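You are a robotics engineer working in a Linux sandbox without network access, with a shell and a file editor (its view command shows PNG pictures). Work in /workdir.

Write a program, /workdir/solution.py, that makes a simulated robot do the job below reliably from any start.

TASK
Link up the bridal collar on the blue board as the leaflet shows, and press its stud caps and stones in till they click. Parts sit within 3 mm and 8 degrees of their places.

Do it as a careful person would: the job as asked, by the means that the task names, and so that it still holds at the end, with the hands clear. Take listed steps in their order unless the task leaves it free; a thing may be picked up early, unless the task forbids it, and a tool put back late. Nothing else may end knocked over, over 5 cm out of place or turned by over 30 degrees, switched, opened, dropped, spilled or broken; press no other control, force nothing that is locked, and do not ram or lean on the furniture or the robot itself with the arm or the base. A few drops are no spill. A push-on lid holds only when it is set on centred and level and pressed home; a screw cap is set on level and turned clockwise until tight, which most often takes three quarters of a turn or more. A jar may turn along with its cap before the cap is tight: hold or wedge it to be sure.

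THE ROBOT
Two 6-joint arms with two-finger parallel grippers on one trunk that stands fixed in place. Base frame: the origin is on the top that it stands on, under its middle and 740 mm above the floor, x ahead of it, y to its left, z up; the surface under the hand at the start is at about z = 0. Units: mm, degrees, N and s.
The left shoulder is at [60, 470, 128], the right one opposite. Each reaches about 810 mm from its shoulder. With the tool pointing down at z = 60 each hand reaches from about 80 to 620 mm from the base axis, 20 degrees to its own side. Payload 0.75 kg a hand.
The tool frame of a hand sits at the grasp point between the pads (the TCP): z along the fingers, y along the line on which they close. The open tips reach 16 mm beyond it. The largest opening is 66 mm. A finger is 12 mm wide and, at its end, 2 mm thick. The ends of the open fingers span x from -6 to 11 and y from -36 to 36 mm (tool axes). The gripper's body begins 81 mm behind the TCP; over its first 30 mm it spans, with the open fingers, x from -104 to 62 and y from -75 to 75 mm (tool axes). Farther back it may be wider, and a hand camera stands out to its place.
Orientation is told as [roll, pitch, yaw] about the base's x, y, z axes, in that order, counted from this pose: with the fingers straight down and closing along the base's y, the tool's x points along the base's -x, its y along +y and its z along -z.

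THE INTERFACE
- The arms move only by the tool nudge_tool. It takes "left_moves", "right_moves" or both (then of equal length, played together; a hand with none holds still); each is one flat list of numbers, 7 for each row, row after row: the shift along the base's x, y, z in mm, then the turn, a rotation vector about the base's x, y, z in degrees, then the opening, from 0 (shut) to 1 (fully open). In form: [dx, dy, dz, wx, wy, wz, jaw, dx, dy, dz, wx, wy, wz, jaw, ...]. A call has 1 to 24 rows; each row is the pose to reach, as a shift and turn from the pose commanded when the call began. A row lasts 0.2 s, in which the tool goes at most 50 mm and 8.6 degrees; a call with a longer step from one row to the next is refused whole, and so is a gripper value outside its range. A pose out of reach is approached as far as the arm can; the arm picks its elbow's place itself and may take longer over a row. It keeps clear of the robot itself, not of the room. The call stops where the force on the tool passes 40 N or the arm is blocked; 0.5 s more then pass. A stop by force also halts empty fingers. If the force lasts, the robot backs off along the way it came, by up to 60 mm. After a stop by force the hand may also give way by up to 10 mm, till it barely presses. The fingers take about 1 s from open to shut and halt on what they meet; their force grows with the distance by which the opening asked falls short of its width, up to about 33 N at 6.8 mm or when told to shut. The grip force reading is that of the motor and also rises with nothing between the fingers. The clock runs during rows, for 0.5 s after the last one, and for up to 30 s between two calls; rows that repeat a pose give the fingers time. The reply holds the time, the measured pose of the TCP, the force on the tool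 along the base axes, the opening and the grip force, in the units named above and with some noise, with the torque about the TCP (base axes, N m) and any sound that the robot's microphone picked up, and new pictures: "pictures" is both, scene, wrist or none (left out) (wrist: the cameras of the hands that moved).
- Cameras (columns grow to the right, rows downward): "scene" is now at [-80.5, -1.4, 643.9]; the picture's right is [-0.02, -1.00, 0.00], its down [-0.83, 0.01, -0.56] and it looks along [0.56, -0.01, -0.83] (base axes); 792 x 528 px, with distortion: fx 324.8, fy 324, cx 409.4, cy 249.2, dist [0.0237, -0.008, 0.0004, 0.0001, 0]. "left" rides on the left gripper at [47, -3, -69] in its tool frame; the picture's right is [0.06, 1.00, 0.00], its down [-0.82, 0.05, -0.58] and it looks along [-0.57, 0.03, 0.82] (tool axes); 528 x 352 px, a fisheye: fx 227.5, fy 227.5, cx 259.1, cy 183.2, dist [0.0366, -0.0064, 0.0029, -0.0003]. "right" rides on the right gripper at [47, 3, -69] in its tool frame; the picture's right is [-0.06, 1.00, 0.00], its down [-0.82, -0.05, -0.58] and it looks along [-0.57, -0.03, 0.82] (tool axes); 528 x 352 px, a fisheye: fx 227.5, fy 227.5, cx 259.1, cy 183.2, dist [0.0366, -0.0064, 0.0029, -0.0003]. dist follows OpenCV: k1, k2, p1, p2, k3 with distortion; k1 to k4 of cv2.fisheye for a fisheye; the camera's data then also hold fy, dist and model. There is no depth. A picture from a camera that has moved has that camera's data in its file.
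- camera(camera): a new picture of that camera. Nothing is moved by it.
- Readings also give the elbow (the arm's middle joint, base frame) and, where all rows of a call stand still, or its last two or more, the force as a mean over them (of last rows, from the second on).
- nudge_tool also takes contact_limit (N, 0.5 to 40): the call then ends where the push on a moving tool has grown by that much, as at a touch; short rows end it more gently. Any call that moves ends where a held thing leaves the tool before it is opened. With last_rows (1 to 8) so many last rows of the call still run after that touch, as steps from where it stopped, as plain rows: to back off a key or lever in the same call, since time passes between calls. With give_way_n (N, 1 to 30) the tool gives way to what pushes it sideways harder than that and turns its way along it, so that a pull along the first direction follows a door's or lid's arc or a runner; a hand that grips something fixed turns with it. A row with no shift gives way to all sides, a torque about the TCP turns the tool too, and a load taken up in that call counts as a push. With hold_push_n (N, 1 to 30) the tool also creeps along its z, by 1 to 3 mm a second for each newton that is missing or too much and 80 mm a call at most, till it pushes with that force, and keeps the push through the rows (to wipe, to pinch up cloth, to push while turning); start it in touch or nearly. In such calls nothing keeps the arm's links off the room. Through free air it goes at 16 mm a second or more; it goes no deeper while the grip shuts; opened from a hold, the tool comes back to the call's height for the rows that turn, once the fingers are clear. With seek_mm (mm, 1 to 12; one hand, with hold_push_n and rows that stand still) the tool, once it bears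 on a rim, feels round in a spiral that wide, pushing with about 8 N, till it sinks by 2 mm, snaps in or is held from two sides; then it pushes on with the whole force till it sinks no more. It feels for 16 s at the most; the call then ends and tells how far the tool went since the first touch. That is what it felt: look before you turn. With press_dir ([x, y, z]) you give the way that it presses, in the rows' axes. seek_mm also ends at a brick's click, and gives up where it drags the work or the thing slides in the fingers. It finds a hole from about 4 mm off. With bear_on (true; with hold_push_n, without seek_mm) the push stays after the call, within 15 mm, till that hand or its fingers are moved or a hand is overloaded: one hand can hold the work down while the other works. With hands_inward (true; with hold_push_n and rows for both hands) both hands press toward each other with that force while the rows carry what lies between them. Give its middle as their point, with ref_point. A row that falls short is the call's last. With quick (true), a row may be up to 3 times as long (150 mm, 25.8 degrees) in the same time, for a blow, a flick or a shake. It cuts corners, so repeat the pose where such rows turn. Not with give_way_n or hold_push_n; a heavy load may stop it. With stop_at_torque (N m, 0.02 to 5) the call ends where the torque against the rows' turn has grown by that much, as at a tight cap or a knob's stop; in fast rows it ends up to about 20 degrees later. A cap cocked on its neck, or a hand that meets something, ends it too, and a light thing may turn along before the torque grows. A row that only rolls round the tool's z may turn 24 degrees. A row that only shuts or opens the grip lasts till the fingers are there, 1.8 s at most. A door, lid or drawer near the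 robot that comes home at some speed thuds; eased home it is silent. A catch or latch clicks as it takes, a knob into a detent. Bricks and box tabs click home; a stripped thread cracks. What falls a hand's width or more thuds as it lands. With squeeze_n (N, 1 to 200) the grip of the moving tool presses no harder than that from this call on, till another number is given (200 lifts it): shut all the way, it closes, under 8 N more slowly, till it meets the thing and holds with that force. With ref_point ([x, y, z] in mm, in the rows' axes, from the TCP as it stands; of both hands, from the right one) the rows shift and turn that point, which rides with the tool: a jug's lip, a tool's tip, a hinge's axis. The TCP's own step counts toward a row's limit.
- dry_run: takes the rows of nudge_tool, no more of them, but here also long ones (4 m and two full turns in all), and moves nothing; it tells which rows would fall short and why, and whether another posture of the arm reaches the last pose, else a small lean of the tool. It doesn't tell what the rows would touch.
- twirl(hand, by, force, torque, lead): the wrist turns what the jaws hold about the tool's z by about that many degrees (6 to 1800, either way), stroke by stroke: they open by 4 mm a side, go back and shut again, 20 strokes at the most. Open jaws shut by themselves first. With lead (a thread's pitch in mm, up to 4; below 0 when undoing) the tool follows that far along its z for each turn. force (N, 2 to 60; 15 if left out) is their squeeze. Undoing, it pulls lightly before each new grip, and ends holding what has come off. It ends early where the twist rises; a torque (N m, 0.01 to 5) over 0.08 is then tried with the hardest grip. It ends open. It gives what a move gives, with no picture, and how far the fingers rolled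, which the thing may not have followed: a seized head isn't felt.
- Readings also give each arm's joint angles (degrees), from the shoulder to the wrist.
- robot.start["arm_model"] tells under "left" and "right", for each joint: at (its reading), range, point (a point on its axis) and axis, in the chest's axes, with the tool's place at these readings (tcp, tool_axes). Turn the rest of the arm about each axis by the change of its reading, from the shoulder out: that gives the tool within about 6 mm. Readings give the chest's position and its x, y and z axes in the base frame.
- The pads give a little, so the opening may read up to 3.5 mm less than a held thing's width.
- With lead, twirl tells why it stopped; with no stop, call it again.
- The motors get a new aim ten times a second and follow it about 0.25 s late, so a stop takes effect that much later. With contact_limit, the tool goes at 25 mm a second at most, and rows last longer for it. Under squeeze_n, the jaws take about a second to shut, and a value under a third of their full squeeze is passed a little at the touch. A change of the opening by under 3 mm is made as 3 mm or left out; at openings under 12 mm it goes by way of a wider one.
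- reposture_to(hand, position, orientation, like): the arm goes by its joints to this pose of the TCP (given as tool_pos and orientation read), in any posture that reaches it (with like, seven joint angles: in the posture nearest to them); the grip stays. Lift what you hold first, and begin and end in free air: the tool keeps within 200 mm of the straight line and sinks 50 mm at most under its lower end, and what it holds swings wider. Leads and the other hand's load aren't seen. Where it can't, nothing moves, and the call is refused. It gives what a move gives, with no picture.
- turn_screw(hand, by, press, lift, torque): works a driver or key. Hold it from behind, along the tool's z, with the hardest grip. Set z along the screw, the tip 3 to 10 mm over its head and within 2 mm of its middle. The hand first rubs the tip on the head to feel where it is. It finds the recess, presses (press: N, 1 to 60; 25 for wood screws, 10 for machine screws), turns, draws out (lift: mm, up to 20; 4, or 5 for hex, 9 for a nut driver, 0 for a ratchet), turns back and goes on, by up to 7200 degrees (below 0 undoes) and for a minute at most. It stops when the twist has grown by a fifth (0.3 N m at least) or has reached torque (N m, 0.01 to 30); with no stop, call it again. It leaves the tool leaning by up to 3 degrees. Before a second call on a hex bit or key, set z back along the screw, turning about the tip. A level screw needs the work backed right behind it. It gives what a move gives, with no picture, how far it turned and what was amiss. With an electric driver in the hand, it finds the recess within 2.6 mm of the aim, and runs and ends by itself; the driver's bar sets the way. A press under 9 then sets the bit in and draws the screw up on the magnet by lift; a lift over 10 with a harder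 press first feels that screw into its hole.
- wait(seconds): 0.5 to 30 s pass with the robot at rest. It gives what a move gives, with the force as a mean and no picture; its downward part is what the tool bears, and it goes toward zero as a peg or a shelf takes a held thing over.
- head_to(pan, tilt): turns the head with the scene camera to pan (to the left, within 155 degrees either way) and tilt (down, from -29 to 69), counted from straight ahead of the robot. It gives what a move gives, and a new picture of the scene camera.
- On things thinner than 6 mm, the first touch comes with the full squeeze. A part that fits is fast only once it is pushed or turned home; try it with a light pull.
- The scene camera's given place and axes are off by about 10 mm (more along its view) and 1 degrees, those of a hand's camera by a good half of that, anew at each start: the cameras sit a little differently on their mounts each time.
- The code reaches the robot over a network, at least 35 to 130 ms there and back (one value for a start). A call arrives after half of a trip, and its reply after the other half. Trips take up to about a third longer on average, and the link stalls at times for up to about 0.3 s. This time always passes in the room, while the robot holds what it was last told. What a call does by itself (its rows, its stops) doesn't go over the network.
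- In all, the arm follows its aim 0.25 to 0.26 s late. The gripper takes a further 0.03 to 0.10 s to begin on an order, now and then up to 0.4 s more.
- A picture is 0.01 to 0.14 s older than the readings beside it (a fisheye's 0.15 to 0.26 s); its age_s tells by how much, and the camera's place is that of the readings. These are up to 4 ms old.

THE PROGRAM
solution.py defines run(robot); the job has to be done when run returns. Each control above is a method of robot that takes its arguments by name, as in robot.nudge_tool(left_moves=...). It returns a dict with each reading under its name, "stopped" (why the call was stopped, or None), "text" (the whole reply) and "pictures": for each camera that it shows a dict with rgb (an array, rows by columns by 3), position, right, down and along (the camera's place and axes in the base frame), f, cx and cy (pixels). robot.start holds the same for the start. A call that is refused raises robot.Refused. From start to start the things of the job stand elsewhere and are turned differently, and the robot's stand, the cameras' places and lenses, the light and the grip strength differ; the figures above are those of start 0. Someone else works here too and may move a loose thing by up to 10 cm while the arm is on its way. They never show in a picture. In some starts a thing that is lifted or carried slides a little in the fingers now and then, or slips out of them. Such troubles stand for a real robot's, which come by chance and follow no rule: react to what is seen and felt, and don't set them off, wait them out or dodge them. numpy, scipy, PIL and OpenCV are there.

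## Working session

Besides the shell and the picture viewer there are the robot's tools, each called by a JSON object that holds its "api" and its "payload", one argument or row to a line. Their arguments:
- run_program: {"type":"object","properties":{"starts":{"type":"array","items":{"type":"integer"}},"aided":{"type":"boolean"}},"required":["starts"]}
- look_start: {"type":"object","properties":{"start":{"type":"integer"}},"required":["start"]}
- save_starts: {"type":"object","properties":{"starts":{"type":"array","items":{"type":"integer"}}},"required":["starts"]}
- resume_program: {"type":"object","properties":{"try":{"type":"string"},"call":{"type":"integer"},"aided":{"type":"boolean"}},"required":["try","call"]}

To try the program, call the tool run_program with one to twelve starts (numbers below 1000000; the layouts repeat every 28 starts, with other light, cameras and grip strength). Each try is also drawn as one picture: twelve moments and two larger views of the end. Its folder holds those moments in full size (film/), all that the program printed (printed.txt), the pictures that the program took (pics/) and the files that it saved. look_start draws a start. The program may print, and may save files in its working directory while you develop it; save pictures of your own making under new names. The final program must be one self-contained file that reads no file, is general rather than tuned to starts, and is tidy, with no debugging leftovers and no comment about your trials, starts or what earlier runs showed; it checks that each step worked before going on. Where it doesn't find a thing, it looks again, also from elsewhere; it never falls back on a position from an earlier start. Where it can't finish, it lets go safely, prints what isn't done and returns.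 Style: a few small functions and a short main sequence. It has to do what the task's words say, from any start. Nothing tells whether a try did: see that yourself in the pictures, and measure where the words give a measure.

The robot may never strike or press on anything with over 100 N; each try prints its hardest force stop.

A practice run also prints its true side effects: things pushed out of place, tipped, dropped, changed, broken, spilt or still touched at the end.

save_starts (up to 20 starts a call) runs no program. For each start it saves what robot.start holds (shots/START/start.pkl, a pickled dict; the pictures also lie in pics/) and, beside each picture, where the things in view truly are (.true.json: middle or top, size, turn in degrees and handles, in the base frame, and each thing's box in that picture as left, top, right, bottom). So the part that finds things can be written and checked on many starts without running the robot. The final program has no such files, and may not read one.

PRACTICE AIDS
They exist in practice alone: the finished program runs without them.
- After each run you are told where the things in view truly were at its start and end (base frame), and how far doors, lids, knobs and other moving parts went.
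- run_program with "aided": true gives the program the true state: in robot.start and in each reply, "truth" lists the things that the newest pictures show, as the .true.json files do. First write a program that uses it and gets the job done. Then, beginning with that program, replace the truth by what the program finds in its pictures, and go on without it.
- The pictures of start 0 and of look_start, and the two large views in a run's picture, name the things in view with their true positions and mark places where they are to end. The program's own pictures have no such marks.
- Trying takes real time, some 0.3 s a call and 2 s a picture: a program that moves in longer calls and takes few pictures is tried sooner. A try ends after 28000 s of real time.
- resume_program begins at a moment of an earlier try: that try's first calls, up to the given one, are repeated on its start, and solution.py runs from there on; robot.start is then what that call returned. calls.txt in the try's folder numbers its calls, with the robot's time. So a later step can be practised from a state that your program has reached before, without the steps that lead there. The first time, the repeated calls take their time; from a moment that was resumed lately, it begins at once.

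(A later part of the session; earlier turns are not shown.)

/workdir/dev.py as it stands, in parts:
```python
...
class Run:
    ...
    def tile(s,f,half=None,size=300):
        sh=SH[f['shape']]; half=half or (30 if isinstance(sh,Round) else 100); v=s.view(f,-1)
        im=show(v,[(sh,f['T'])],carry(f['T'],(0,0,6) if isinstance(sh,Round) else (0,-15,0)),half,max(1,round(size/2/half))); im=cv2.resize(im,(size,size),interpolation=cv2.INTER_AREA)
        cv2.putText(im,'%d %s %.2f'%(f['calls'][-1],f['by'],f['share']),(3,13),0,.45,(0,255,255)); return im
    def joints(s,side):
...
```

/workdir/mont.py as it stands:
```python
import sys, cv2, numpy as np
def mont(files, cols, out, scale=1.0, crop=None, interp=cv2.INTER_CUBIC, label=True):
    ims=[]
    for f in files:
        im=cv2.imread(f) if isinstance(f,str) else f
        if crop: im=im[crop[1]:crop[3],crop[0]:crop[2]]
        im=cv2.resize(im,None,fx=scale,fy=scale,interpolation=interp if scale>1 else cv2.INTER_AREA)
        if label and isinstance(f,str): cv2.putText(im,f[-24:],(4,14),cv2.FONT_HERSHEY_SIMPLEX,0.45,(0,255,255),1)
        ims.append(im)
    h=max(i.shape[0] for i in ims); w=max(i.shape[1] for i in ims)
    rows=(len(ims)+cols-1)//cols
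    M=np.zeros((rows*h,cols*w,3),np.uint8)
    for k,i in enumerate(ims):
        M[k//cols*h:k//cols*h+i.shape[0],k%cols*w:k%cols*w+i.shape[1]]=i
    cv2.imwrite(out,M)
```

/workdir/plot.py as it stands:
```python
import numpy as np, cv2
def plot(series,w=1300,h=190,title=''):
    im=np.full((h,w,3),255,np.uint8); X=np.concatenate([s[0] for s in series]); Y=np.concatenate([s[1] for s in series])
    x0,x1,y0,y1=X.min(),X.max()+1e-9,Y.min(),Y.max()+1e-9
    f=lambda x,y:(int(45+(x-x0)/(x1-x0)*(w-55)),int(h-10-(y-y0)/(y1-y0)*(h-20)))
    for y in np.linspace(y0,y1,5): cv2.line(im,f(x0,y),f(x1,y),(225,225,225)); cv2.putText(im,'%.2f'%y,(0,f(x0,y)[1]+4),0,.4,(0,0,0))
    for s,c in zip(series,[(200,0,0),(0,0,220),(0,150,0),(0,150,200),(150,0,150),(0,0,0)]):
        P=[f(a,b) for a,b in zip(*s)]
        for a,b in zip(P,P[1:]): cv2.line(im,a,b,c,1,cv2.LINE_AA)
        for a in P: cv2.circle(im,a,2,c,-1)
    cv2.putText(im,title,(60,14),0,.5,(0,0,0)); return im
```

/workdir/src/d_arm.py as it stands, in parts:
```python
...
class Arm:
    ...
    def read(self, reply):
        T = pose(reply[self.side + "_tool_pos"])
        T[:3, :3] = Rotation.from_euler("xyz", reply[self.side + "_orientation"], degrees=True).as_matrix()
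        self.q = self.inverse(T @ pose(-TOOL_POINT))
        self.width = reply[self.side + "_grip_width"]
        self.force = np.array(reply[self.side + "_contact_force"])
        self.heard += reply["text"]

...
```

```bash
cd /workdir && grep -v "refresh\|plan " runs/019_start1/notes.txt | cut -c1-140 | sed -n 1,260p
```

```text
[23] calibrated left 8 2.07 [ 7.12 -2.53 -2.31  0.    0.    1.26] [ 0.   -0.23 -0.24 -2.27  0.31  0.  ] [-0.48  0.21  1.4  -0.23 -0.21 -1.78
[43] calibrated right 8 3.16 [ 1.09 -5.05 -0.45  0.    0.    0.59] [ 0.   -0.2   0.16  0.46 -0.64  0.  ] [-0.48  0.06  1.32  0.19 -0.09 -0.3
[47] measure pendant plate [ 236.49  168.41   -0.38    0.21   -0.19 -147.17] 0.97
[51] measure pendant plate [ 236.35  168.62    0.04   -0.08    0.23 -147.02] 0.99
[54] measure pendant plate [ 236.4   168.69    0.21   -0.46    0.96 -147.13] 0.92
[54] at grasp [-1.07 -0.11 -0.23 -0.03  0.89 -0.34]
[56] in hand pendant plate [-0.17  0.36  0.29  1.01 -0.09 -0.12] 0.91 14.8
[58] in hand pendant plate [-0.06  0.11  0.09  0.73  0.1   0.1 ] 0.91 14.8
[59] REPLY t=105.8 ['stopped in row 7 (left hand): the held thing left the tool; the commanded pose is now the measured one']
[59] TROUBLE the left arm was stopped: stopped in row 7 (left hand): the held thing left the tool; the commanded pose is now the measured on
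[65] measure pendant plate [ 189.15  209.66   -0.82   -0.07   -0.06 -122.83] 0.97
[68] measure pendant plate [ 189.1   209.45   -0.38   -0.25    0.27 -122.95] 0.99
[72] measure pendant plate [ 189.02  209.35   -0.34   -0.21    0.62 -122.92] 0.9
[72] at grasp [ 0.16  0.06 -1.51  0.15  0.48  0.02]
[74] in hand pendant plate [ 0.23  0.07  0.39  0.27 -0.02 -0.14] 0.95 15.1
[76] in hand pendant plate [-0.06 -0.08  0.16  0.21  0.07 -0.09] 0.91 15.1
[81] in hand pendant plate [-0.06 -0.01  0.17  0.18  0.21 -0.03] 0.92 15.1
[83] land [0. 0.] [ 0.01  0.42  1.53 -0.08 -0.1  -0.1 ] [-2.4  7.3  4.9]
[84] land [0. 0.] [ 0.02  0.32  1.53 -0.08 -0.1  -0.1 ] [-2.5  8.1  4.1]
[86] land [ 0.   -0.75] [ 0.72 -0.89  4.64 -0.28 -0.09 -0.02] [-2.2 10.3  6. ]
[87] land [ 0.   -0.75] [ 0.32 -0.29  1.63  0.02 -0.1  -0.01] [ 0.1 -4.3  7.4]
[89] land [-1.   -0.25] [-0.62  0.56  1.61 -0.17 -0.29  0.21] [-1.1  4.5  6.9]
[90] land [-1.   -0.25] [-0.66  0.11  1.47  0.02 -0.2  -0.2 ] [-2.8 11.5  1.5]
[93] land [-0.25 -1.25] [ 2.14 -2.29  4.06 -0.28 -0.38  0.27] [ 1.5 -3.1 13. ]
[94] land [-0.25 -1.25] [ 2.02 -2.44  4.03 -0.38 -0.28  0.07] [ 2.5 -1.8 12.3]
[96] land [-0.25 -1.25] [-0.25 -1.89  3.96 -0.08  0.11 -0.13] [ 1.6 -3.  14.1]
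[97] land [-0.25 -1.25] [-0.28 -1.88  3.84 -0.08 -0.09 -0.13] [ 0.  -2.4 15.1]
[99] land [1.   0.75] [ 1.63  1.21  3.27 -0.19 -0.2  -0.1 ] [ 0.1 -1.2  8.7]
[100] land [1.   0.75] [ 1.54 -0.57  2.94 -0.39 -0.09 -0.11] [-1.8 12.6  2.7]
[102] land [0.5  1.25] [ 1.5   0.9   3.03 -0.18 -0.09  0.09] [ 0.4 -1.5  9. ]
[103] land [0.5  1.25] [ 1.47  0.24  2.38 -0.39 -0.19 -0.1 ] [ 2.3 -6.5 13.6]
[105] land [0.  1.5] [ 1.34  0.96  2.27 -0.18 -0.2   0.  ] [ 1.4 -1.8  9.5]
[106] land [0.  1.5] [ 1.35  0.86  2.17 -0.18 -0.2   0.  ] [ 1.6 -5.6 14.7]
[106] TROUBLE it does not go down into its place
[112] measure pendant plate [231.46 -30.1   18.64   1.87   1.4  -87.3 ] 0.92
[115] measure pendant plate [231.6  -30.    19.57   2.78   1.69 -87.08] 0.99
[117] measure pendant plate [231.59 -30.33  19.62   3.46   1.69 -87.25] 0.95
[117] at grasp [ 0.25 -1.22  0.06  0.41 -0.49 -0.62]
[119] in hand pendant plate [-0.02 -0.17  0.69 -2.45 -0.22 -0.71] 0.98 15.1
[121] in hand pendant plate [-0.07 -0.08  0.09 -0.6   0.2  -0.08] 1.0 15.1
[123] in hand pendant plate [-0.05  0.05  0.06 -0.04 -0.15  0.03] 1.0 15.1
[125] land [0. 0.] [-0.75  1.59  4.77  0.68 -0.07  0.13] [-0.2  0.5 16.8]
[126] land [0. 0.] [-0.58  1.59  5.1   0.52 -0.71  0.24] [-5.4 -7.1  9. ]
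[128] land [ 0.   -0.25] [-0.26 -0.89  0.9   0.24  0.04 -0.76] [0.7 1.3 8.3]
[132] measure pendant plate [229.43 -33.08  16.25   0.18  -0.33 -89.71] 0.99
[132] laid pendant [-0.11 -1.22  0.25 -0.1  -0.33 -0.25] [ 1.22 -0.12  0.25  0.33 -0.1  -0.25]
[136] measure right end plate [350.41 197.47  -0.41   0.37  -0.14 -85.18] 0.97
[140] measure right end plate [350.48 197.55   0.09   0.73  -0.15 -85.14] 0.94
[145] measure right end plate [351.3  196.86   0.54   0.79  -0.25 -85.03] 0.95
[145] at grasp [ 0.81  0.9   0.88  0.06 -0.07  0.39]
[147] in hand right end plate [ 0.21 -0.67 -0.22 -0.25 -0.03  1.86] 0.94 17.7
[149] in hand right end plate [-0.11  0.01 -0.03 -0.15 -0.1   0.01] 0.95 17.7
[153] in hand right end plate [-0.19 -0.05  0.4   0.15  0.29  0.06] 0.93 17.7
[155] land [0. 0.] [ 0.32 -0.46  1.07 -0.26 -0.11  0.19] [-0.6 -0.9  9. ]
[161] measure right end plate [282.83 -12.06  16.14   0.3    0.24 -89.81] 0.97
[165] measure right end plate [283.04 -12.21  16.37   0.07   0.33 -89.71] 0.96
[167] measure right end plate [282.93 -12.31  16.3    0.2    0.22 -89.69] 0.88
[167] at grasp [ 0.47 -0.33 -0.81 -0.03 -0.14 -0.02]
[169] in hand right end plate [ 0.86 -0.65  0.28  0.13  0.04 -1.21] 0.87 17.7
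[171] in hand right end plate [-0.    0.03 -0.08 -0.16 -0.14 -0.02] 0.84 17.7
[173] in hand right end plate [-0.01  0.03  0.04 -0.15 -0.24 -0.01] 0.79 17.7
[175] land [0. 0.] [ 0.08  0.51  0.62  0.    0.38 -0.16] [0.6 0.7 6.7]
[179] measure right end plate [ 282.89 -114.08   16.27   -0.21    0.41  -24.21] 0.95
[179] laid right end [ 0.69  0.34  0.27 -0.11  0.44  1.26] [-0.34  0.7   0.27 -0.44 -0.11  1.26]
[183] measure left end plate [408.49 310.66   0.02   0.01   0.14 163.2 ] 0.97
[186] measure left end plate [408.71 310.59   0.29  -0.17   0.27 163.26] 0.97
[189] measure left end plate [408.73 310.78   0.46  -0.1    0.3  163.16] 0.96
[189] at grasp [-0.34  1.26  0.69 -0.09 -0.13 -0.08]
[191] in hand left end plate [ 0.94 -0.88 -0.24 -0.01  0.02  0.43] 0.95 17.7
[193] in hand left end plate [-0.11  0.01  0.13 -0.18 -0.21 -0.03] 0.92 17.7
[195] in hand left end plate [-0.01  0.02  0.09 -0.2  -0.01  0.02] 0.93 17.7
[197] land [0. 0.] [-0.15  0.31  0.44  0.04 -0.52  0.08] [ 1.7 -2.4  5.3]
[201] measure left end plate [ 280.41   51.78   16.29   -0.02   -0.7  -153.37] 0.97
[201] laid left end [-0.22  0.09  0.29 -0.5  -0.1   0.09] [-0.09 -0.22  0.29  0.1  -0.5   0.09]
[201] studs apart 52.49
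[205] measure link plate [105.68 309.97  -1.01   0.23  -0.21 134.88] 0.76
[209] measure link plate [105.79 310.    -0.84   0.4   -0.03 134.56] 0.79
[216] measure link plate [108.54 309.91  -0.33   0.77  -0.09 134.34] 0.98
[216] at grasp [ 2.37  2.2   1.48 -0.08  0.27  0.08]
[218] in hand link plate [ 0.86 -2.47  0.79  0.19  0.89  0.19] 0.9 20.8
[220] in hand link plate [-0.04 -0.06  0.04 -0.37  0.23 -0.12] 0.9 20.8
[230] in hand link plate [-0.58 -0.08 -1.03  0.12  2.36 -4.4 ] 0.91 20.8
[230] studs apart 52.59
[232] land [0. 0.] [ 0.22  1.28  1.13  0.21 -0.02  0.02] [ 0.8 -3.5  7.2]
[233] in hand link plate [ 0.1   0.06 -0.06  0.01  0.09 -0.03] 0.89 20.8
[233] down [ 0.12  1.31  1.05  0.15 -0.08 -0.02]
[237] measure link plate [243.73 -79.52  16.28   0.16  -0.1  -56.39] 0.97
[237] laid right link [-0.02  1.68  0.28  0.09 -0.15  0.01] [-1.18 -0.32  0.28  0.15  0.09  1.08]
[237] studs apart 53.7
[243] measure link plate [280.66 316.74  -0.34   0.11   0.21  78.03] 0.99
[247] measure link plate [280.74 316.88  -0.16   0.12   0.28  78.07] 0.97
[249] measure link plate [280.77 316.69   0.04  -0.02   0.38  77.98] 0.98
[249] at grasp [-0.35 -0.1   0.77  0.23  0.2  -0.77]
[251] in hand link plate [-0.05 -0.03 -0.04 -0.01  0.06  1.43] 0.98 20.8
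[253] in hand link plate [ 0.07  0.05 -0.29  0.38 -0.2  -0.01] 1.0 20.8
[258] in hand link plate [-0.17  0.09  0.29  0.06  0.11  0.47] 0.98 20.8
[258] studs apart 53.87
[260] land [0. 0.] [ 0.18 -0.54  3.28 -0.13  0.07 -0.07] [ 1.9 -1.8  2.8]
[261] in hand link plate [-0.    0.03  0.16 -0.04 -0.11 -0.09] 0.97 20.8
[261] down [ 0.21 -0.56  3.44 -0.19  0.18 -0.16]
[265] measure link plate [ 242.64   16.38   16.32   -0.01   -0.37 -122.76] 0.95
[265] laid left link [-0.11 -0.67  0.32 -0.27 -0.14 -0.46] [ 0.86 -0.51  0.32  0.14 -0.27 -1.3 ]
[270] measure stud cap [ 301.19 -386.55    0.      0.      0.      0.  ] 1.0
[272] measure stud cap [ 301.04 -386.45    0.      0.      0.      0.  ] 1.0
[274] measure stud cap [ 301.15 -386.66    0.      0.      0.      0.  ] 1.0
[274] at grasp [-0.78 -0.37  0.45 -0.01  0.07  0.04]
[276] in hand stud cap [-0.04  0.21  0.01 -0.   -0.   -0.  ] 0.96 11.2
[278] in hand stud cap [ 0.    0.33  0.01 -0.    0.    0.  ] 0.97 11.2
[284] in hand stud cap [-0.06  0.23  0.01  0.    0.   -0.  ] 0.59 11.2
[286] land [0. 0.] [ 0.25  0.74  0.77  0.27 -0.05 -0.14] [-0.6  2.   4.8]
[287]   t=422.8 ['heard: snap']
[290] measure stud cap [227.5   -5.73  20.5    0.     0.    45.5 ] 0.62
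[290] put stud cap None
[293] bear 4 [ 0.09 -0.91  1.59 -0.07  0.01 -0.01] [-0.8 -3.2  9.5]
[300] measure stud cap [ 211.83 -457.23    0.      0.      0.      0.  ] 0.97
[304] measure stud cap [ 211.75 -457.43    0.      0.      0.      0.  ] 0.93
[307] measure stud cap [ 211.97 -457.32    0.      0.      0.      0.  ] 1.0
[307] at grasp [ 1.33  0.11  0.02 -0.12 -0.03  0.07]
[309] in hand stud cap [ 0.27  0.08  0.01  0.   -0.    0.  ] 0.96 11.2
[311] in hand stud cap [ 0.01  0.    0.01  0.   -0.   -0.  ] 1.0 11.2
[319] in hand stud cap [-0.47 -0.05 -0.01 -0.   -0.   -0.  ] 0.39 11.2
[319] TROUBLE the stud cap has shifted in the fingers
[326] measure stud cap [  14.85 -166.59    0.      0.      0.      0.  ] 0.98
[328] measure stud cap [  14.66 -166.07    0.      0.      0.      0.  ] 1.0
[330] measure stud cap [  14.39 -165.73    0.      0.      0.      0.  ] 1.0
[330] at grasp [ 0.46  0.85  0.87  0.17 -0.22 -0.23]
[332] in hand stud cap [ 0.13 -0.34  0.03  0.   -0.   -0.  ] 0.97 13.3
[334] in hand stud cap [ 0.03 -0.23 -0.01 -0.    0.   -0.  ] 1.0 13.3
[338] in hand stud cap [-0.05  0.06 -0.02 -0.    0.    0.  ] 0.37 13.3
[338] TROUBLE the stud cap has shifted in the fingers
[341] REPLY t=503.7 ['heard: thud']
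[344] measure stud cap [ 289.81 -262.94    0.      0.      0.      0.  ] 1.0
[348] measure stud cap [ 289.8  -262.74    0.      0.      0.      0.  ] 0.98
[351] measure stud cap [ 289.96 -262.91    0.      0.      0.      0.  ] 1.0
[351] at grasp [ 0.16  0.26  0.78  0.17 -0.13 -0.09]
[353] in hand stud cap [ 0.16 -0.17  0.03 -0.   -0.    0.  ] 0.93 11.2
[355] in hand stud cap [ 0.03 -0.04  0.03 -0.   -0.    0.  ] 0.96 11.2
[359] in hand stud cap [-0.16  0.19 -0.    0.    0.   -0.  ] 0.35 11.2
[359] TROUBLE the stud cap has shifted in the fingers
[367] measure stud cap [398.42  42.73   0.     0.     0.     0.  ] 1.0
[371] measure stud cap [398.49  42.68   0.     0.     0.     0.  ] 1.0
[376] measure stud cap [398.42  42.85   0.     0.     0.     0.  ] 1.0
[376] at grasp [-0.57  0.6  -0.23  0.04  0.24  0.19]
[378] in hand stud cap [-0.31 -0.36  0.15 -0.    0.    0.  ] 1.0 11.2
[380] in hand stud cap [-0.08 -0.23  0.08  0.   -0.   -0.  ] 1.0 11.2
[384] in hand stud cap [ 0.26  0.04 -0.07  0.    0.   -0.  ] 0.45 11.2
[386] land [0. 0.] [ 0.59 -0.48  2.49 -0.31 -0.07 -0.14] [ 1.1 -3.6  2.5]
[390] measure stud cap [ 257.81 -101.57   20.5     0.      0.    -69.24] 0.55
[390] put stud cap None
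[394] bear 4 [-8.94 25.73 -5.22  0.23  0.26 -0.01] [-4.  11.4 -0.7]
[395] bear 10 [ -9.04  25.92 -10.32   0.32   0.29  -0.08] [ 1.4 -4.5  3.5]
[396] bear 15 [ -8.74  26.5  -12.31   0.64   0.27  -0.08] [ 1.1 -1.3  5.3]
[397] bear 20 [ -8.76  26.52 -12.61   0.74   0.3    0.01] [-3.2 12.8  7.5]
[398] bear 25 [ -8.86  26.52 -12.71   0.74   0.3    0.01] [-0.3  3.5 14.1]
[399] bear 30 [ -8.84  26.37 -12.72   0.55   0.25   0.03] [  4.  -10.5  22.2]
[399] NO SNAP
[406] measure stud cap [339.06  63.9   16.     0.     0.     0.  ] 0.58
[406] measure stud cap [242.81 -19.24  16.     0.     0.     0.  ] 0.18
[406] TROUBLE the stud cap was not found
[413] measure stud cap [339.08  64.04  16.     0.     0.     0.  ] 0.6
[413] measure stud cap [243.3 -19.   16.    0.    0.    0. ] 0.2
[417] measure stud cap [ 291.92 -123.48   16.      0.      0.      0.  ] 0.33
[417] measure stud cap [ 341.45 -125.66   16.      0.      0.      0.  ] 0.62
[417] TROUBLE the stud cap was not found
[423] measure stud cap [338.76  63.9   16.     0.     0.     0.  ] 0.58
[423] measure stud cap [243.7  -19.89  16.     0.     0.     0.  ] 0.18
[426] measure stud cap [ 337.18 -127.2    16.      0.      0.      0.  ] 0.23
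[426] measure stud cap [ 288.69 -125.18   16.      0.      0.      0.  ] 0.27
[426] TROUBLE the stud cap was not found
[433] measure white stone [ 394.88 -129.95    0.      0.      0.      0.  ] 1.0
[438] measure white stone [ 395.44 -129.1     0.      0.      0.      0.  ] 1.0
[440] measure white stone [ 394.7  -129.75    0.      0.      0.      0.  ] 1.0
[440] at grasp [-1.48  0.73 -0.22 -0.2  -0.04 -0.14]
[442] in hand white stone [ 0.01 -0.63  0.06  0.    0.    0.  ] 1.0 11.4
[444] in hand white stone [-0.03 -0.04  0.02 -0.   -0.   -0.  ] 0.79 11.4
[448] in hand white stone [-0.02  0.06  0.04 -0.   -0.    0.  ] 0.76 11.4
[450] land [0. 0.] [-0.1   0.46  4.23  0.07  0.4  -0.32] [-0.2 -0.5 11.2]
[451] land [0. 0.] [-0.39  0.45  3.94 -0.01 -0.    0.08] [ 0.3 -2.   8.5]
[453] land [ 0.5 -0.5] [-0.45  0.48  3.23 -0.22  0.19 -0.02] [-2.2 -0.1 15.5]
[457] measure white stone [195.78 -31.82  18.2    0.     0.    91.02] 0.93
[457] put white stone [-1.2   0.84  0.    0.    0.    0.  ]
[460]   t=687.0 ['heard: snap']
[460] bear 4 [-0.55  0.09  0.3  -0.   -0.03 -0.03] [ 0.5  0.2 14.3]
[471] measure white stone [ 396.77 -232.87    0.      0.      0.      0.  ] 0.72
[471] measure white stone [ 396.85 -317.43    0.      0.      0.      0.  ] 0.45
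[476] measure white stone [350.37 484.88   0.     0.     0.     0.  ] 0.97
[476] TROUBLE no way to grip the white stone
[484] measure white stone [ 396.29 -233.11    0.      0.      0.      0.  ] 1.0
[487] measure white stone [ 396.36 -233.35    0.      0.      0.      0.  ] 1.0
[489] measure white stone [ 396.09 -233.4     0.      0.      0.      0.  ] 1.0
[489] at grasp [ 0.6   0.25 -1.25  0.08 -0.21 -0.16]
[491] in hand white stone [ 0.05 -0.06  0.05  0.    0.    0.  ] 1.0 11.2
[493] in hand white stone [ 0.1   0.04  0.03  0.    0.   -0.  ] 0.68 11.2
[498] in hand white stone [-0.27  0.03 -0.01 -0.    0.    0.  ] 0.86 11.2
[500] land [0. 0.] [ 0.96 -0.14  1.17  0.48 -0.21 -0.23] [-0.7  0.7  4.7]
[504] measure white stone [ 175.42  -32.71   18.2    -0.     -0.   -179.32] 1.0
[504] put white stone [ 1.52 -0.03  0.    0.    0.    0.  ]
[508] bear 4 [ 0.48  0.48  1.58  0.18 -0.02 -0.22] [0.4 0.1 9.5]
[509]   t=781.2 ['heard: snap']
[509] bear 10 [ 0.4   0.71  0.48  0.29 -0.11 -0.32] [ 0.4 -0.1 16.7]
[516] measure red stone [ 194.86 -294.25    0.      0.      0.      0.  ] 0.92
[518] measure red stone [ 195.61 -294.13    0.      0.      0.      0.  ] 1.0
[520] measure red stone [ 195.74 -293.62    0.      0.      0.      0.  ] 1.0
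[520] at grasp [ 0.68 -0.49 -0.4  -0.21  0.17 -0.22]
[522] in hand red stone [-0.05  0.34 -0.09  0.   -0.   -0.  ] 1.0 20.0
[524] in hand red stone [ 0.07  0.07 -0.1  -0.    0.   -0.  ] 1.0 20.0
[528] in hand red stone [ 0.09  0.14 -0.02  0.   -0.   -0.  ] 0.79 20.0
[530] land [0. 0.] [-0.22 -0.06  0.96 -0.12  0.16  0.01] [0.2 1.4 9.8]
[534] measure red stone [224.55 -32.    18.2    0.     0.    75.82] 0.75
[534] put red stone [-0.02  0.21  0.    0.    0.    0.  ]
[537]   t=822.9 ['heard: snap']
[537] bear 4 [ 0.53  0.28  1.02  0.28 -0.02 -0.02] [ 1.2  2.5 17. ]
[545] measure blue stone [ 335.24 -216.28    0.      0.      0.      0.  ] 1.0
[547] measure blue stone [ 335.48 -216.28    0.      0.      0.      0.  ] 1.0
[549] measure blue stone [ 335.77 -216.23    0.      0.      0.      0.  ] 0.98
[549] at grasp [1.03 0.2  0.16 0.13 0.05 0.1 ]
[551] in hand blue stone [ 0.21 -0.7  -0.09  0.   -0.   -0.  ] 1.0 14.3
[553] in hand blue stone [ 0.07 -0.18 -0.08 -0.    0.   -0.  ] 1.0 14.3
[555] in hand blue stone [ 0.08 -0.13 -0.05  0.   -0.   -0.  ] 1.0 14.3
[557] land [0. 0.] [-0.62  0.23  1.57  0.14  0.23  0.06] [0.6 2.7 5.6]
[561] measure blue stone [ 278.62 -120.3    18.2     0.      0.     48.18] 1.0
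[561] put blue stone [-0.04  0.71  0.    0.    0.    0.  ]
[564] bear 4 [-0.76 -0.96  1.46  0.06 -0.03 -0.02] [-0.3 -0.8  9.8]
[565] bear 10 [-0.54 -0.62  1.26  0.18 -0.1  -0.02] [ 0.2  2.3 15. ]
[566]   t=865.9 ['heard: snap']
[566] bear 15 [-0.65 -1.36  0.36  0.06 -0.03 -0.03] [ 0.  -0.7 17.5]
[574] measure blue stone [ 268.62 -328.5     0.      0.      0.      0.  ] 1.0
[579] measure blue stone [ 268.66 -328.57    0.      0.      0.      0.  ] 0.98
[584] measure blue stone [ 269.09 -328.51    0.      0.      0.      0.  ] 1.0
[584] at grasp [ 1.    0.16  0.03  0.03 -0.03 -0.02]
[586] in hand blue stone [-0.22  0.08 -0.05 -0.    0.   -0.  ] 1.0 14.3
[588] in hand blue stone [-0.04 -0.02 -0.07  0.    0.   -0.  ] 0.94 14.3
[596] in hand blue stone [ 0.12 -0.25 -0.07  0.    0.    0.  ] 0.84 14.3
[599] land [0. 0.] [ 0.18  0.51  2.04  0.18 -0.2   0.09] [ 0.9  3.2 10.1]
[603] measure blue stone [277.22  58.82  18.2    0.     0.    26.99] 1.0
[603] put blue stone [0.56 0.98 0.   0.   0.   0.  ]
[609]   t=922.2 ['heard: snap']
[609] bear 4 [-0.25 -0.46  0.31  0.16  0.04 -0.16] [ 4.8  8.2 17. ]
[616] measure green stone [ 260.27 -212.34    0.      0.      0.      0.  ] 1.0
[620] measure green stone [ 260.09 -212.29    0.      0.      0.      0.  ] 0.98
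[622] measure green stone [ 260.53 -212.22    0.      0.      0.      0.  ] 1.0
[622] at grasp [ 1.02 -1.18  0.49 -0.04  0.17 -0.02]
[624] in hand green stone [-0.08  0.57 -0.01  0.    0.    0.  ] 0.97 17.4
[626] in hand green stone [ 0.19  0.03 -0.03  0.    0.    0.  ] 0.94 17.4
[630] in hand green stone [ 0.11  0.1  -0.06 -0.   -0.    0.  ] 0.91 17.4
[632] land [0. 0.] [-0.12  0.6   3.04  0.24  0.11  0.31] [-0.3 -2.1  9.7]
[636] measure green stone [235.87 -85.17  18.2    0.     0.    61.66] 0.97
[636] put green stone [-2.15 -0.51  0.    0.    0.    0.  ]
[640] bear 4 [-1.95 -0.4   0.99  0.11  0.32  0.27] [-0.8  0.5  9.7]
[641] bear 10 [-1.65  0.04  0.69  0.25  0.27  0.17] [-0.9  0.1 15.2]
[642]   t=968.5 ['heard: snap']
[642] bear 15 [-1.56 -0.09 -0.21  0.11  0.32  0.17] [-1.4 -1.9 17.9]
[650] measure green stone [ 409.82 -299.22    0.      0.      0.      0.  ] 0.88
[655] measure green stone [ 409.86 -299.67    0.      0.      0.      0.  ] 0.95
[660] measure green stone [ 410.08 -299.87    0.      0.      0.      0.  ] 1.0
[660] at grasp [ 0.74 -0.19  0.22 -0.14 -0.09  0.41]
[662] in hand green stone [ 0.1  -0.15 -0.04  0.    0.    0.  ] 0.97 17.2
[664] in hand green stone [ 0.08 -0.14 -0.05 -0.    0.    0.  ] 0.91 17.2
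[670] in hand green stone [ 0.02 -0.03 -0.05 -0.   -0.    0.  ] 0.85 17.2
[672] land [0. 0.] [-0.   -0.78  5.39  0.36 -0.03  0.09] [-1.4 -6.6  9.5]
```

```bash
cd /workdir && grep -v "refresh\|plan \|measure\|at grasp" runs/019_start2/notes.txt | cut -c1-120 | sed -n 1,200p | grep -v "in hand.*plate"
```

```text
[23] calibrated left 8 0.96 [ 7.65 -0.27 -1.95  0.    0.    0.99] [ 0.   -0.27  0.08  0.07  0.18  0.  ] [-0.63 -0.12  1.
[43] calibrated right 8 6.17 [15.   -3.89 -1.17  0.    0.    1.03] [ 0.   -0.07 -0.67  1.3   2.19  0.  ] [-0.76  0.32  0
[62] land [0. 0.] [-0.   -0.56  1.77 -0.33  0.11  0.04] [ 0.5 -3.   4.4]
[63] land [0. 0.] [ 0.09 -0.64  0.96 -0.23 -0.19  0.04] [-1.5  8.   1.2]
[67] laid pendant [ 0.02 -1.12  0.9  -0.14 -0.53 -0.51] [ 1.12  0.    0.9   0.53 -0.15 -0.51]
[84] land [0. 0.] [-1.6  -0.08  0.29 -0.   -0.12 -0.01] [ 2.3 -4.4 11.5]
[109] land [0. 0.] [ 0.44  0.26  0.85  0.42 -0.31  0.08] [ 2.  -0.7  4.4]
[113] laid right end [0.15 0.27 0.77 0.1  0.35 0.06] [-0.27  0.15  0.77 -0.35  0.11  0.06]
[134] land [0. 0.] [-0.6   0.21  0.87  0.05 -0.3  -0.23] [ 0.3 -0.9  4.1]
[138] laid left end [-0.13 -0.18 -0.08 -0.46  0.05  0.5 ] [ 0.18 -0.13 -0.08 -0.06 -0.46  0.5 ]
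[138] studs apart 52.04
[159] land [0. 0.] [ 0.33 -0.08  0.29 -0.03 -0.04 -0.04] [-2.   2.9  4.1]
[178] studs apart 51.69
[180] land [0. 0.] [-0.28  0.17  3.65 -0.02  0.16  0.45] [0.  0.7 2.4]
[181] land [0. 0.] [ 0.05  0.19  0.94 -0.02  0.15  0.44] [-0.3  0.1  1.6]
[182] down [ 0.06  0.15  1.21 -0.12  0.63  0.71]
[186] laid right link [-0.24 -0.04  0.45 -0.1   0.08  0.35] [ 1.13 -0.24  0.45 -0.08 -0.1   0.85]
[186] studs apart 53.82
[204] studs apart 54.27
[206] land [0. 0.] [ 0.54  0.31  1.12  0.15  0.01 -0.24] [ 2.  -1.9  1.8]
[207] down [ 0.63  0.26  1.3   0.01  0.19 -0.33]
[211] laid left link [ 0.37  0.44  0.23 -0.15 -0.12 -0.78] [ 0.51  0.86  0.23  0.12 -0.15  0.34]
[222] in hand stud cap [-0.03  0.19  0.03  0.   -0.   -0.  ] 1.0 11.2
[224] in hand stud cap [-0.05  0.02  0.01  0.   -0.    0.  ] 1.0 11.2
[228] in hand stud cap [-0.36  0.3  -0.03 -0.    0.   -0.  ] 0.48 11.2
[230] land [0. 0.] [ 0.34  0.1   0.2  -0.04 -0.03 -0.11] [0.6 2.4 4.8]
[231]   t=346.5 ['heard: snap']
[234] put stud cap None
[239] bear 4 [ 0.05 -0.23  1.15  0.11 -0.05  0.14] [ 1.   3.  10.9]
[255] in hand stud cap [-0.59  0.09  0.03  0.   -0.   -0.  ] 1.0 11.2
[257] in hand stud cap [-0.05  0.03  0.04  0.    0.    0.  ] 0.96 11.2
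[261] in hand stud cap [ 0.02 -0.07  0.    0.   -0.    0.  ] 0.32 11.2
[261] TROUBLE the stud cap has shifted in the fingers
[276] in hand stud cap [ 0.02  0.03  0.05 -0.    0.   -0.  ] 0.96 11.2
[278] in hand stud cap [ 0.04  0.04  0.04 -0.   -0.    0.  ] 0.96 11.2
[281] in hand stud cap [ 0.13 -0.16 -0.03 -0.    0.    0.  ] 0.44 11.2
[283]   t=416.9 ['heard: snap']
[283] land [0. 0.] [ 1.24  4.15  8.94  1.14 -0.24  0.13] [ 0.  -3.8 15.1]
[284] land [0. 0.] [ 1.29  4.38  8.83  1.23 -0.34  0.09] [-1.7 -4.8 16. ]
[286] land [0. 0.] [0.05 4.87 9.29 0.94 0.13 0.19] [-0.2 -3.3 14.8]
[287] land [0. 0.] [ 0.19  5.44  8.84  1.22 -0.07 -0.31] [-0.2 -2.3 17. ]
[290] land [0. 0.] [ 0.84  2.72  9.04  0.83 -0.16  0.07] [ 0.5 -4.8 13.9]
[291] land [0. 0.] [ 0.98  3.15  8.93  0.93 -0.25  0.03] [-0.9 -5.5 16.6]
[293] land [0. 0.] [0.04 3.12 9.16 0.83 0.03 0.04] [-0.3 -3.8 17.1]
[294] land [0. 0.] [ 0.4   3.58  9.04  1.01  0.02 -0.47] [-3.2 -5.  16.2]
[296] land [0. 0.] [ 1.85  2.48  8.97  0.84  0.04 -0.05] [-0.9 -6.2 13.6]
[297] land [0. 0.] [ 2.35  3.24  8.64  1.03 -0.16 -0.24] [ 0.3 -4.4 16.7]
[299] land [0. 0.] [-0.28  2.98  8.98  0.94  0.04  0.25] [-2.  -4.5 10.7]
[300] land [0. 0.] [-0.09  3.33  8.88  1.04  0.04  0.25] [-2.6 -7.  12.6]
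[302] land [0. 0.] [-0.62  3.58  8.89  0.95  0.05  0.55] [-1.8 -3.7 14.8]
[303] land [0. 0.] [-0.31  4.43  8.71  1.01 -0.26 -0.08] [-1.7 -1.2 15.8]
[305] land [0. 0.] [ 0.55  3.63  8.74  1.12 -0.16 -0.14] [-1.1 -3.3 14. ]
[306] land [0. 0.] [ 0.86  3.9   8.75  1.25 -0.33  0.39] [-2.8 -4.5 14.8]
[306] TROUBLE it does not go down into its place
[320] in hand stud cap [0.05 0.1  0.05 0.   0.   0.  ] 0.96 11.2
[322] in hand stud cap [-0.04  0.09  0.05  0.   -0.    0.  ] 1.0 11.2
[325] in hand stud cap [ 0.  0. -0. -0. -0.  0.] 0.0 11.2
[325] TROUBLE the stud cap has shifted in the fingers
[331] TROUBLE no way to grip the stud cap
[345] in hand stud cap [-0.16  0.16  0.09  0.   -0.    0.  ] 0.86 11.2
[347] in hand stud cap [ 0.07 -0.03 -0.02  0.    0.    0.  ] 0.46 11.2
[350] in hand stud cap [0.13 0.03 0.02 0.   0.   0.  ] 0.93 11.2
[352] land [0. 0.] [0.51 3.2  7.16 0.93 0.04 0.17] [ 0.8 -2.6 11.4]
[353] land [0. 0.] [ 0.72  4.23  6.8   1.23 -0.46  0.03] [-0.5 -2.  13.2]
[355] land [0. 0.] [ 1.07  3.85  6.73  0.9  -0.48  0.57] [-0.7 -1.1 11.3]
[356] land [0. 0.] [ 0.92  4.47  6.72  1.17 -0.39  0.54] [ 0.4 -0.5 10.6]
[359] land [0. 0.] [ 1.53  2.86  7.01  1.01 -0.46 -0.11] [-1.3 -2.6 12.5]
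[360] land [0. 0.] [ 1.62  3.07  6.91  1.01 -0.45 -0.01] [-2.7 -1.  12.6]
[363] land [0. 0.] [ 0.91  2.54  6.62  0.9  -0.48  0.46] [-1.5 -2.8 12.4]
[364] land [0. 0.] [ 0.95  3.06  6.31  0.98 -0.53  0.36] [-1.5 -2.8 11.2]
[366] land [0. 0.] [ 1.64  1.96  6.73  1.09 -0.07 -0.35] [ 0.4 -3.1 12. ]
[367] land [0. 0.] [ 2.02  3.14  6.5   1.37 -0.42 -0.13] [-0.4 -0.9 11.5]
[369] land [0. 0.] [ 0.64  3.05  6.42  1.   -0.25 -0.23] [-0.8 -1.7 12.7]
[370] land [0. 0.] [ 0.91  3.37  6.31  1.02 -0.45  0.19] [-0.5  2.  11. ]
[372] land [0. 0.] [ 2.71  0.55  6.43  0.61 -0.36 -0.24] [ 1.2 -3.3 11.1]
[373] land [0. 0.] [ 3.19  2.34  5.7   1.1  -0.51 -0.31] [ 1.  -3.  12.2]
[375] land [0. 0.] [ 1.1   2.28  6.05  0.65 -0.06 -0.01] [-0.3 -2.3 12.3]
[376] land [0. 0.] [ 1.48  3.97  5.38  1.1  -0.72  0.1 ] [ 1.7  0.7 10.6]
[376] TROUBLE it does not go down into its place
[382] TROUBLE the stud cap was not found
[388] TROUBLE the stud cap was not found
[392] TROUBLE the stud cap was not found
[396] TROUBLE the stud cap was not found
[408] in hand white stone [ 0.03  0.5   0.05 -0.   -0.   -0.  ] 1.0 11.5
[410] in hand white stone [ 0.02  0.06  0.02  0.    0.   -0.  ] 0.71 11.5
[414] in hand white stone [0.03 0.06 0.04 0.   0.   0.  ] 1.0 11.5
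[416] land [0. 0.] [ 0.34  0.14  1.84  0.03 -0.24  0.15] [ 0.7  0.7 13.6]
[420] put white stone [ 0.68 -0.02  0.    0.    0.    0.  ]
[424] bear 4 [-0.36  0.45  0.53  0.35 -0.05  0.14] [ 0.3  0.4 11.3]
[425]   t=629.2 ['heard: snap']
[425] bear 10 [-0.6  -0.21 -0.28  0.15 -0.17  0.13] [ 0.3  3.2 14.4]
[439] in hand white stone [-0.06  0.12  0.06  0.    0.    0.  ] 1.0 11.2
[441] in hand white stone [-0.05  0.03  0.06 -0.   -0.    0.  ] 0.97 11.2
[444] in hand white stone [-0.03  0.03  0.01  0.   -0.   -0.  ] 0.69 11.2
[446] land [0. 0.] [-0.44  0.26  0.3  -0.19  0.17  0.04] [-1.6  1.2  8.9]
[450] put white stone [-0.82  0.09  0.    0.    0.    0.  ]
[453] bear 4 [-0.18 -0.28  0.54  0.1   0.06 -0.27] [ 1.3  1.2 11.3]
[454]   t=672.9 ['heard: snap']
[454] bear 10 [-0.12 -0.38 -0.56  0.02  0.18 -0.27] [ 0.4 -4.6 13.7]
[468] in hand red stone [-0.03  0.42 -0.07 -0.    0.    0.  ] 1.0 19.9
[470] in hand red stone [ 0.09  0.08 -0.08  0.    0.    0.  ] 1.0 19.9
[474] in hand red stone [ 0.07  0.12 -0.03 -0.   -0.   -0.  ] 1.0 19.9
[476] land [0. 0.] [ 0.7   0.3   0.06  0.02 -0.21 -0.36] [0.4 0.6 5.6]
[480] put red stone None
[483]   t=715.3 ['heard: snap']
[483] bear 4 [-0.26  0.5   0.15  0.03 -0.23 -0.05] [ 0.3 -1.  14.1]
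[496] in hand blue stone [ 0.3  -0.34 -0.04  0.    0.   -0.  ] 0.97 14.3
[498] in hand blue stone [ 0.08 -0.12 -0.02  0.   -0.    0.  ] 0.9 14.3
[501] in hand blue stone [-0.01 -0.02 -0.01  0.    0.    0.  ] 0.6 14.3
[503] land [0. 0.] [ 0.17 -0.34  3.25 -0.15  0.09  0.22] [0.5 1.1 7.4]
[507] put blue stone [0.68 1.16 0.   0.   0.   0.  ]
[510] bear 4 [-0.76 -1.11  1.64  0.05  0.14 -0.05] [-1.  -0.5  9.2]
[511] bear 10 [-0.51 -0.67  1.2   0.21  0.01 -0.05] [-1.4 -2.6 13.4]
[512]   t=757.5 ['heard: snap']
[512] bear 15 [-0.71 -1.49  0.41  0.13  0.07 -0.05] [ 0.9  1.  22.4]
[528] in hand blue stone [-0.03  0.2   0.06  0.   -0.    0.  ] 1.0 14.3
[530] in hand blue stone [-0.07  0.01 -0.   -0.   -0.   -0.  ] 1.0 14.3
[536] in hand blue stone [-0.08  0.04 -0.01 -0.    0.   -0.  ] 0.9 14.3
[538] land [0. 0.] [ 0.64  0.87  2.49  0.38 -0.26 -0.14] [1.3 3.5 3.8]
[542] put blue stone [0.18 1.09 0.   0.   0.   0.  ]
[545] bear 4 [-0.22  0.02  0.24  0.36 -0.4  -0.26] [ 3.4  9.8 14.2]
[546] bear 10 [-0.68 -0.29  0.37  0.32 -0.18 -0.35] [-0.9 -2.6 12.5]
[547]   t=804.4 ['heard: snap']
[547] bear 15 [-0.39 -0.93 -0.3   0.13 -0.12 -0.34] [ 1.7  4.9 20. ]
[563] in hand green stone [ 0.31  0.53  0.03 -0.   -0.   -0.  ] 0.97 16.8
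[565] in hand green stone [ 0.12  0.15 -0.01  0.    0.    0.  ] 0.97 16.8
[570] in hand green stone [ 0.17  0.13  0.01 -0.   -0.   -0.  ] 0.94 16.8
[572] land [0. 0.] [-0.1   1.53  6.58  0.43 -0.16  0.21] [-0.8 -0.4 16.8]
[573] land [0. 0.] [ 0.13  1.59  6.26  0.55 -0.21  0.1 ] [-1.3 -2.3 19.9]
[576] land [ 0.   -0.25] [-0.06 -0.36  2.31  0.07 -0.11  0.1 ] [1.1 0.3 7.4]
[580] put green stone [0.2  1.33 0.   0.   0.   0.  ]
[583] bear 4 [0.87 0.21 0.63 0.26 0.15 0.02] [ 0.8  1.9 13.1]
[584] bear 10 [ 1.29  0.16  0.41  0.19 -0.22 -0.08] [ 0.5 -1.6 13.9]
[585]   t=857.2 ['heard: snap']
[585] bear 15 [ 0.52 -0.39 -0.39  0.09 -0.27 -0.19] [ 0.9 -0.8 17.4]
[602] in hand green stone [ 0.33 -0.39 -0.08 -0.    0.   -0.  ] 1.0 17.1
[604] in hand green stone [-0.06 -0.18 -0.09 -0.   -0.   -0.  ] 0.97 17.1
[609] in hand green stone [ 0.06 -0.02 -0.04 -0.   -0.   -0.  ] 0.95 17.1
[611] land [0. 0.] [-0.    0.49  0.59 -0.07 -0.08 -0.12] [0.4 0.2 2. ]
[615] put green stone [-0.4   0.23  0.    0.    0.    0.  ]
[620] bear 4 [-0.44 -0.46  0.39 -0.09  0.04  0.04] [-0.3 -1.6  7.5]
[621]   t=904.3 ['heard: snap']
[621] bear 10 [-0.51 -0.2  -0.84  0.1  -0.03  0.03] [ 0.  -0.6 13.2]
```

```bash
cd /workdir && cat > /tmp/a.py <<'E'
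exec(open('dev.py').read())
R=Run('019_start1')
want=[(58,100),(81,120),(112,110),(132,110),(205,70),(216,90),(220,90),(230,90),(284,50),(290,50),(319,50),(326,30),(332,40),(390,50),(476,40),(471,40),(636,50),(359,50)]
fs=[(next(f for f in R.fits if f['calls'][-1]==c and f['by'] in('measure','in_hand')),h) for c,h in want]
mont([R.tile(f,half=h,size=320) for f,h in fs],6,'v/a.png',1)
E
python /tmp/a.py
```

```text
(no output)
```

View /workdir/v/a.png

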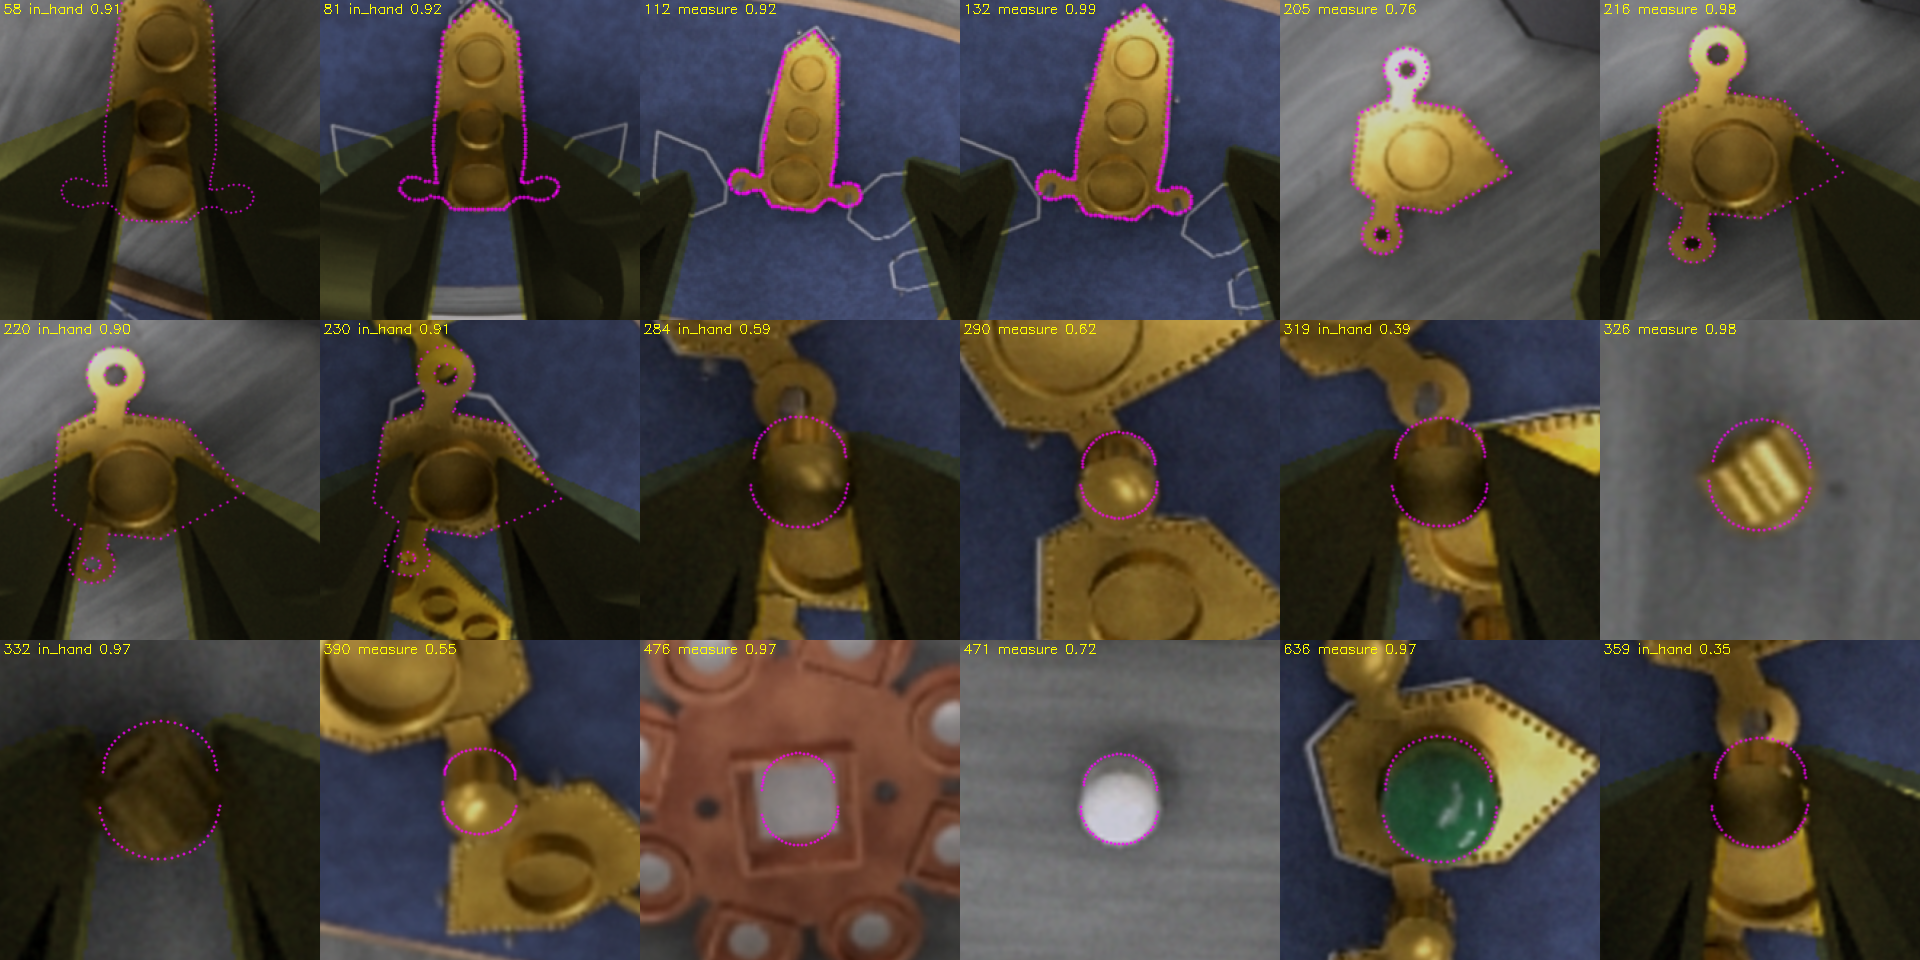

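```bash
cd /workdir && cat > /tmp/a.py <<'E'
exec(open('dev.py').read())
for n in ('019_start1','019_start2'):
    R=Run(n)
    for side in ('left','right'):
        A,out=R.joints(side)
        L=np.array([aim-q for i,aim,q,r in out]); print(n,side,'lead pct 5/50/95',*np.percentile(L,[5,50,95],axis=0))
    print(R.log[0][2]['left_tool_pos'],R.log[0][2]['left_orientation'],R.log[0][2]['right_tool_pos'],R.log[0][2]['right_orientation'])
    for side in ('left','right'):
        S=[f for f in R.fits if f['by']=='tie_to_board' and f['shape']=='line' and side in R.file[f['calls'][0]]]
        print([round(f['share'],2) for f in S])
print([k for k in R.log[0][2].keys()])
E
python /tmp/a.py
```

```text
019_start1 left lead pct 5/50/95 [-0.53 -2.53 -1.09 -1.17 -3.49 -1.02] [ 0.14  0.33 -0.11 -0.03 -0.28  0.16] [0.64 1.76 3.34 1.11 0.55 1.15]
019_start1 right lead pct 5/50/95 [-0.71 -1.66 -2.5  -1.37 -2.13 -0.99] [ 0.08  0.87 -0.94 -0.67 -0.04  0.5 ] [0.7  2.3  0.53 0.94 1.55 1.32]
[396.7, 470.5, 295.0] [-0.1, 0.6, -0.1] [331.8, -303.6, 299.4] [-0.3, 0.3, 0.0]
[np.float64(1.0), np.float64(0.96), np.float64(1.0), np.float64(1.0), np.float64(0.99), np.float64(1.0), np.float64(1.0), np.float64(0.94)]
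[np.float64(1.0), np.float64(0.99), np.float64(0.99), np.float64(0.98), np.float64(1.0), np.float64(1.0), np.float64(1.0), np.float64(0.95)]
019_start2 left lead pct 5/50/95 [-0.5  -1.98 -1.48 -1.24 -1.94 -0.81] [ 0.02 -0.1  -0.22 -0.02 -0.18 -0.04] [0.46 1.27 1.24 0.95 0.87 1.05]
019_start2 right lead pct 5/50/95 [-0.34 -1.86 -1.69 -1.46 -0.73 -0.55] [ 0.16  0.56 -0.71 -0.57  0.22  0.47] [0.54 1.45 0.15 0.58 1.07 1.51]
[395.6, 469.7, 203.7] [0.1, 0.7, -0.3] [282.9, -348.6, 308.3] [-0.2, 0.3, 0.0]
[np.float64(1.0), np.float64(0.99), np.float64(1.0), np.float64(1.0), np.float64(0.99), np.float64(1.0), np.float64(1.0), np.float64(0.96)]
[np.float64(1.0), np.float64(0.96), np.float64(0.99), np.float64(1.0), np.float64(0.99), np.float64(1.0), np.float64(0.98), np.float64(0.95)]
['stopped', 'text', 't', 'left_tool_pos', 'left_orientation', 'left_contact_force', 'left_wrist_torque', 'left_grip_width', 'left_finger_force', 'left_joint angles', 'left_elbow', 'right_tool_pos', 'right_orientation', 'right_contact_force', 'right_wrist_torque', 'right_grip_width', 'right_finger_force', 'right_joint angles', 'right_elbow', 'chest position', 'chest axes', 'head pan, tilt', 'pictures', 'arm_model']
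```

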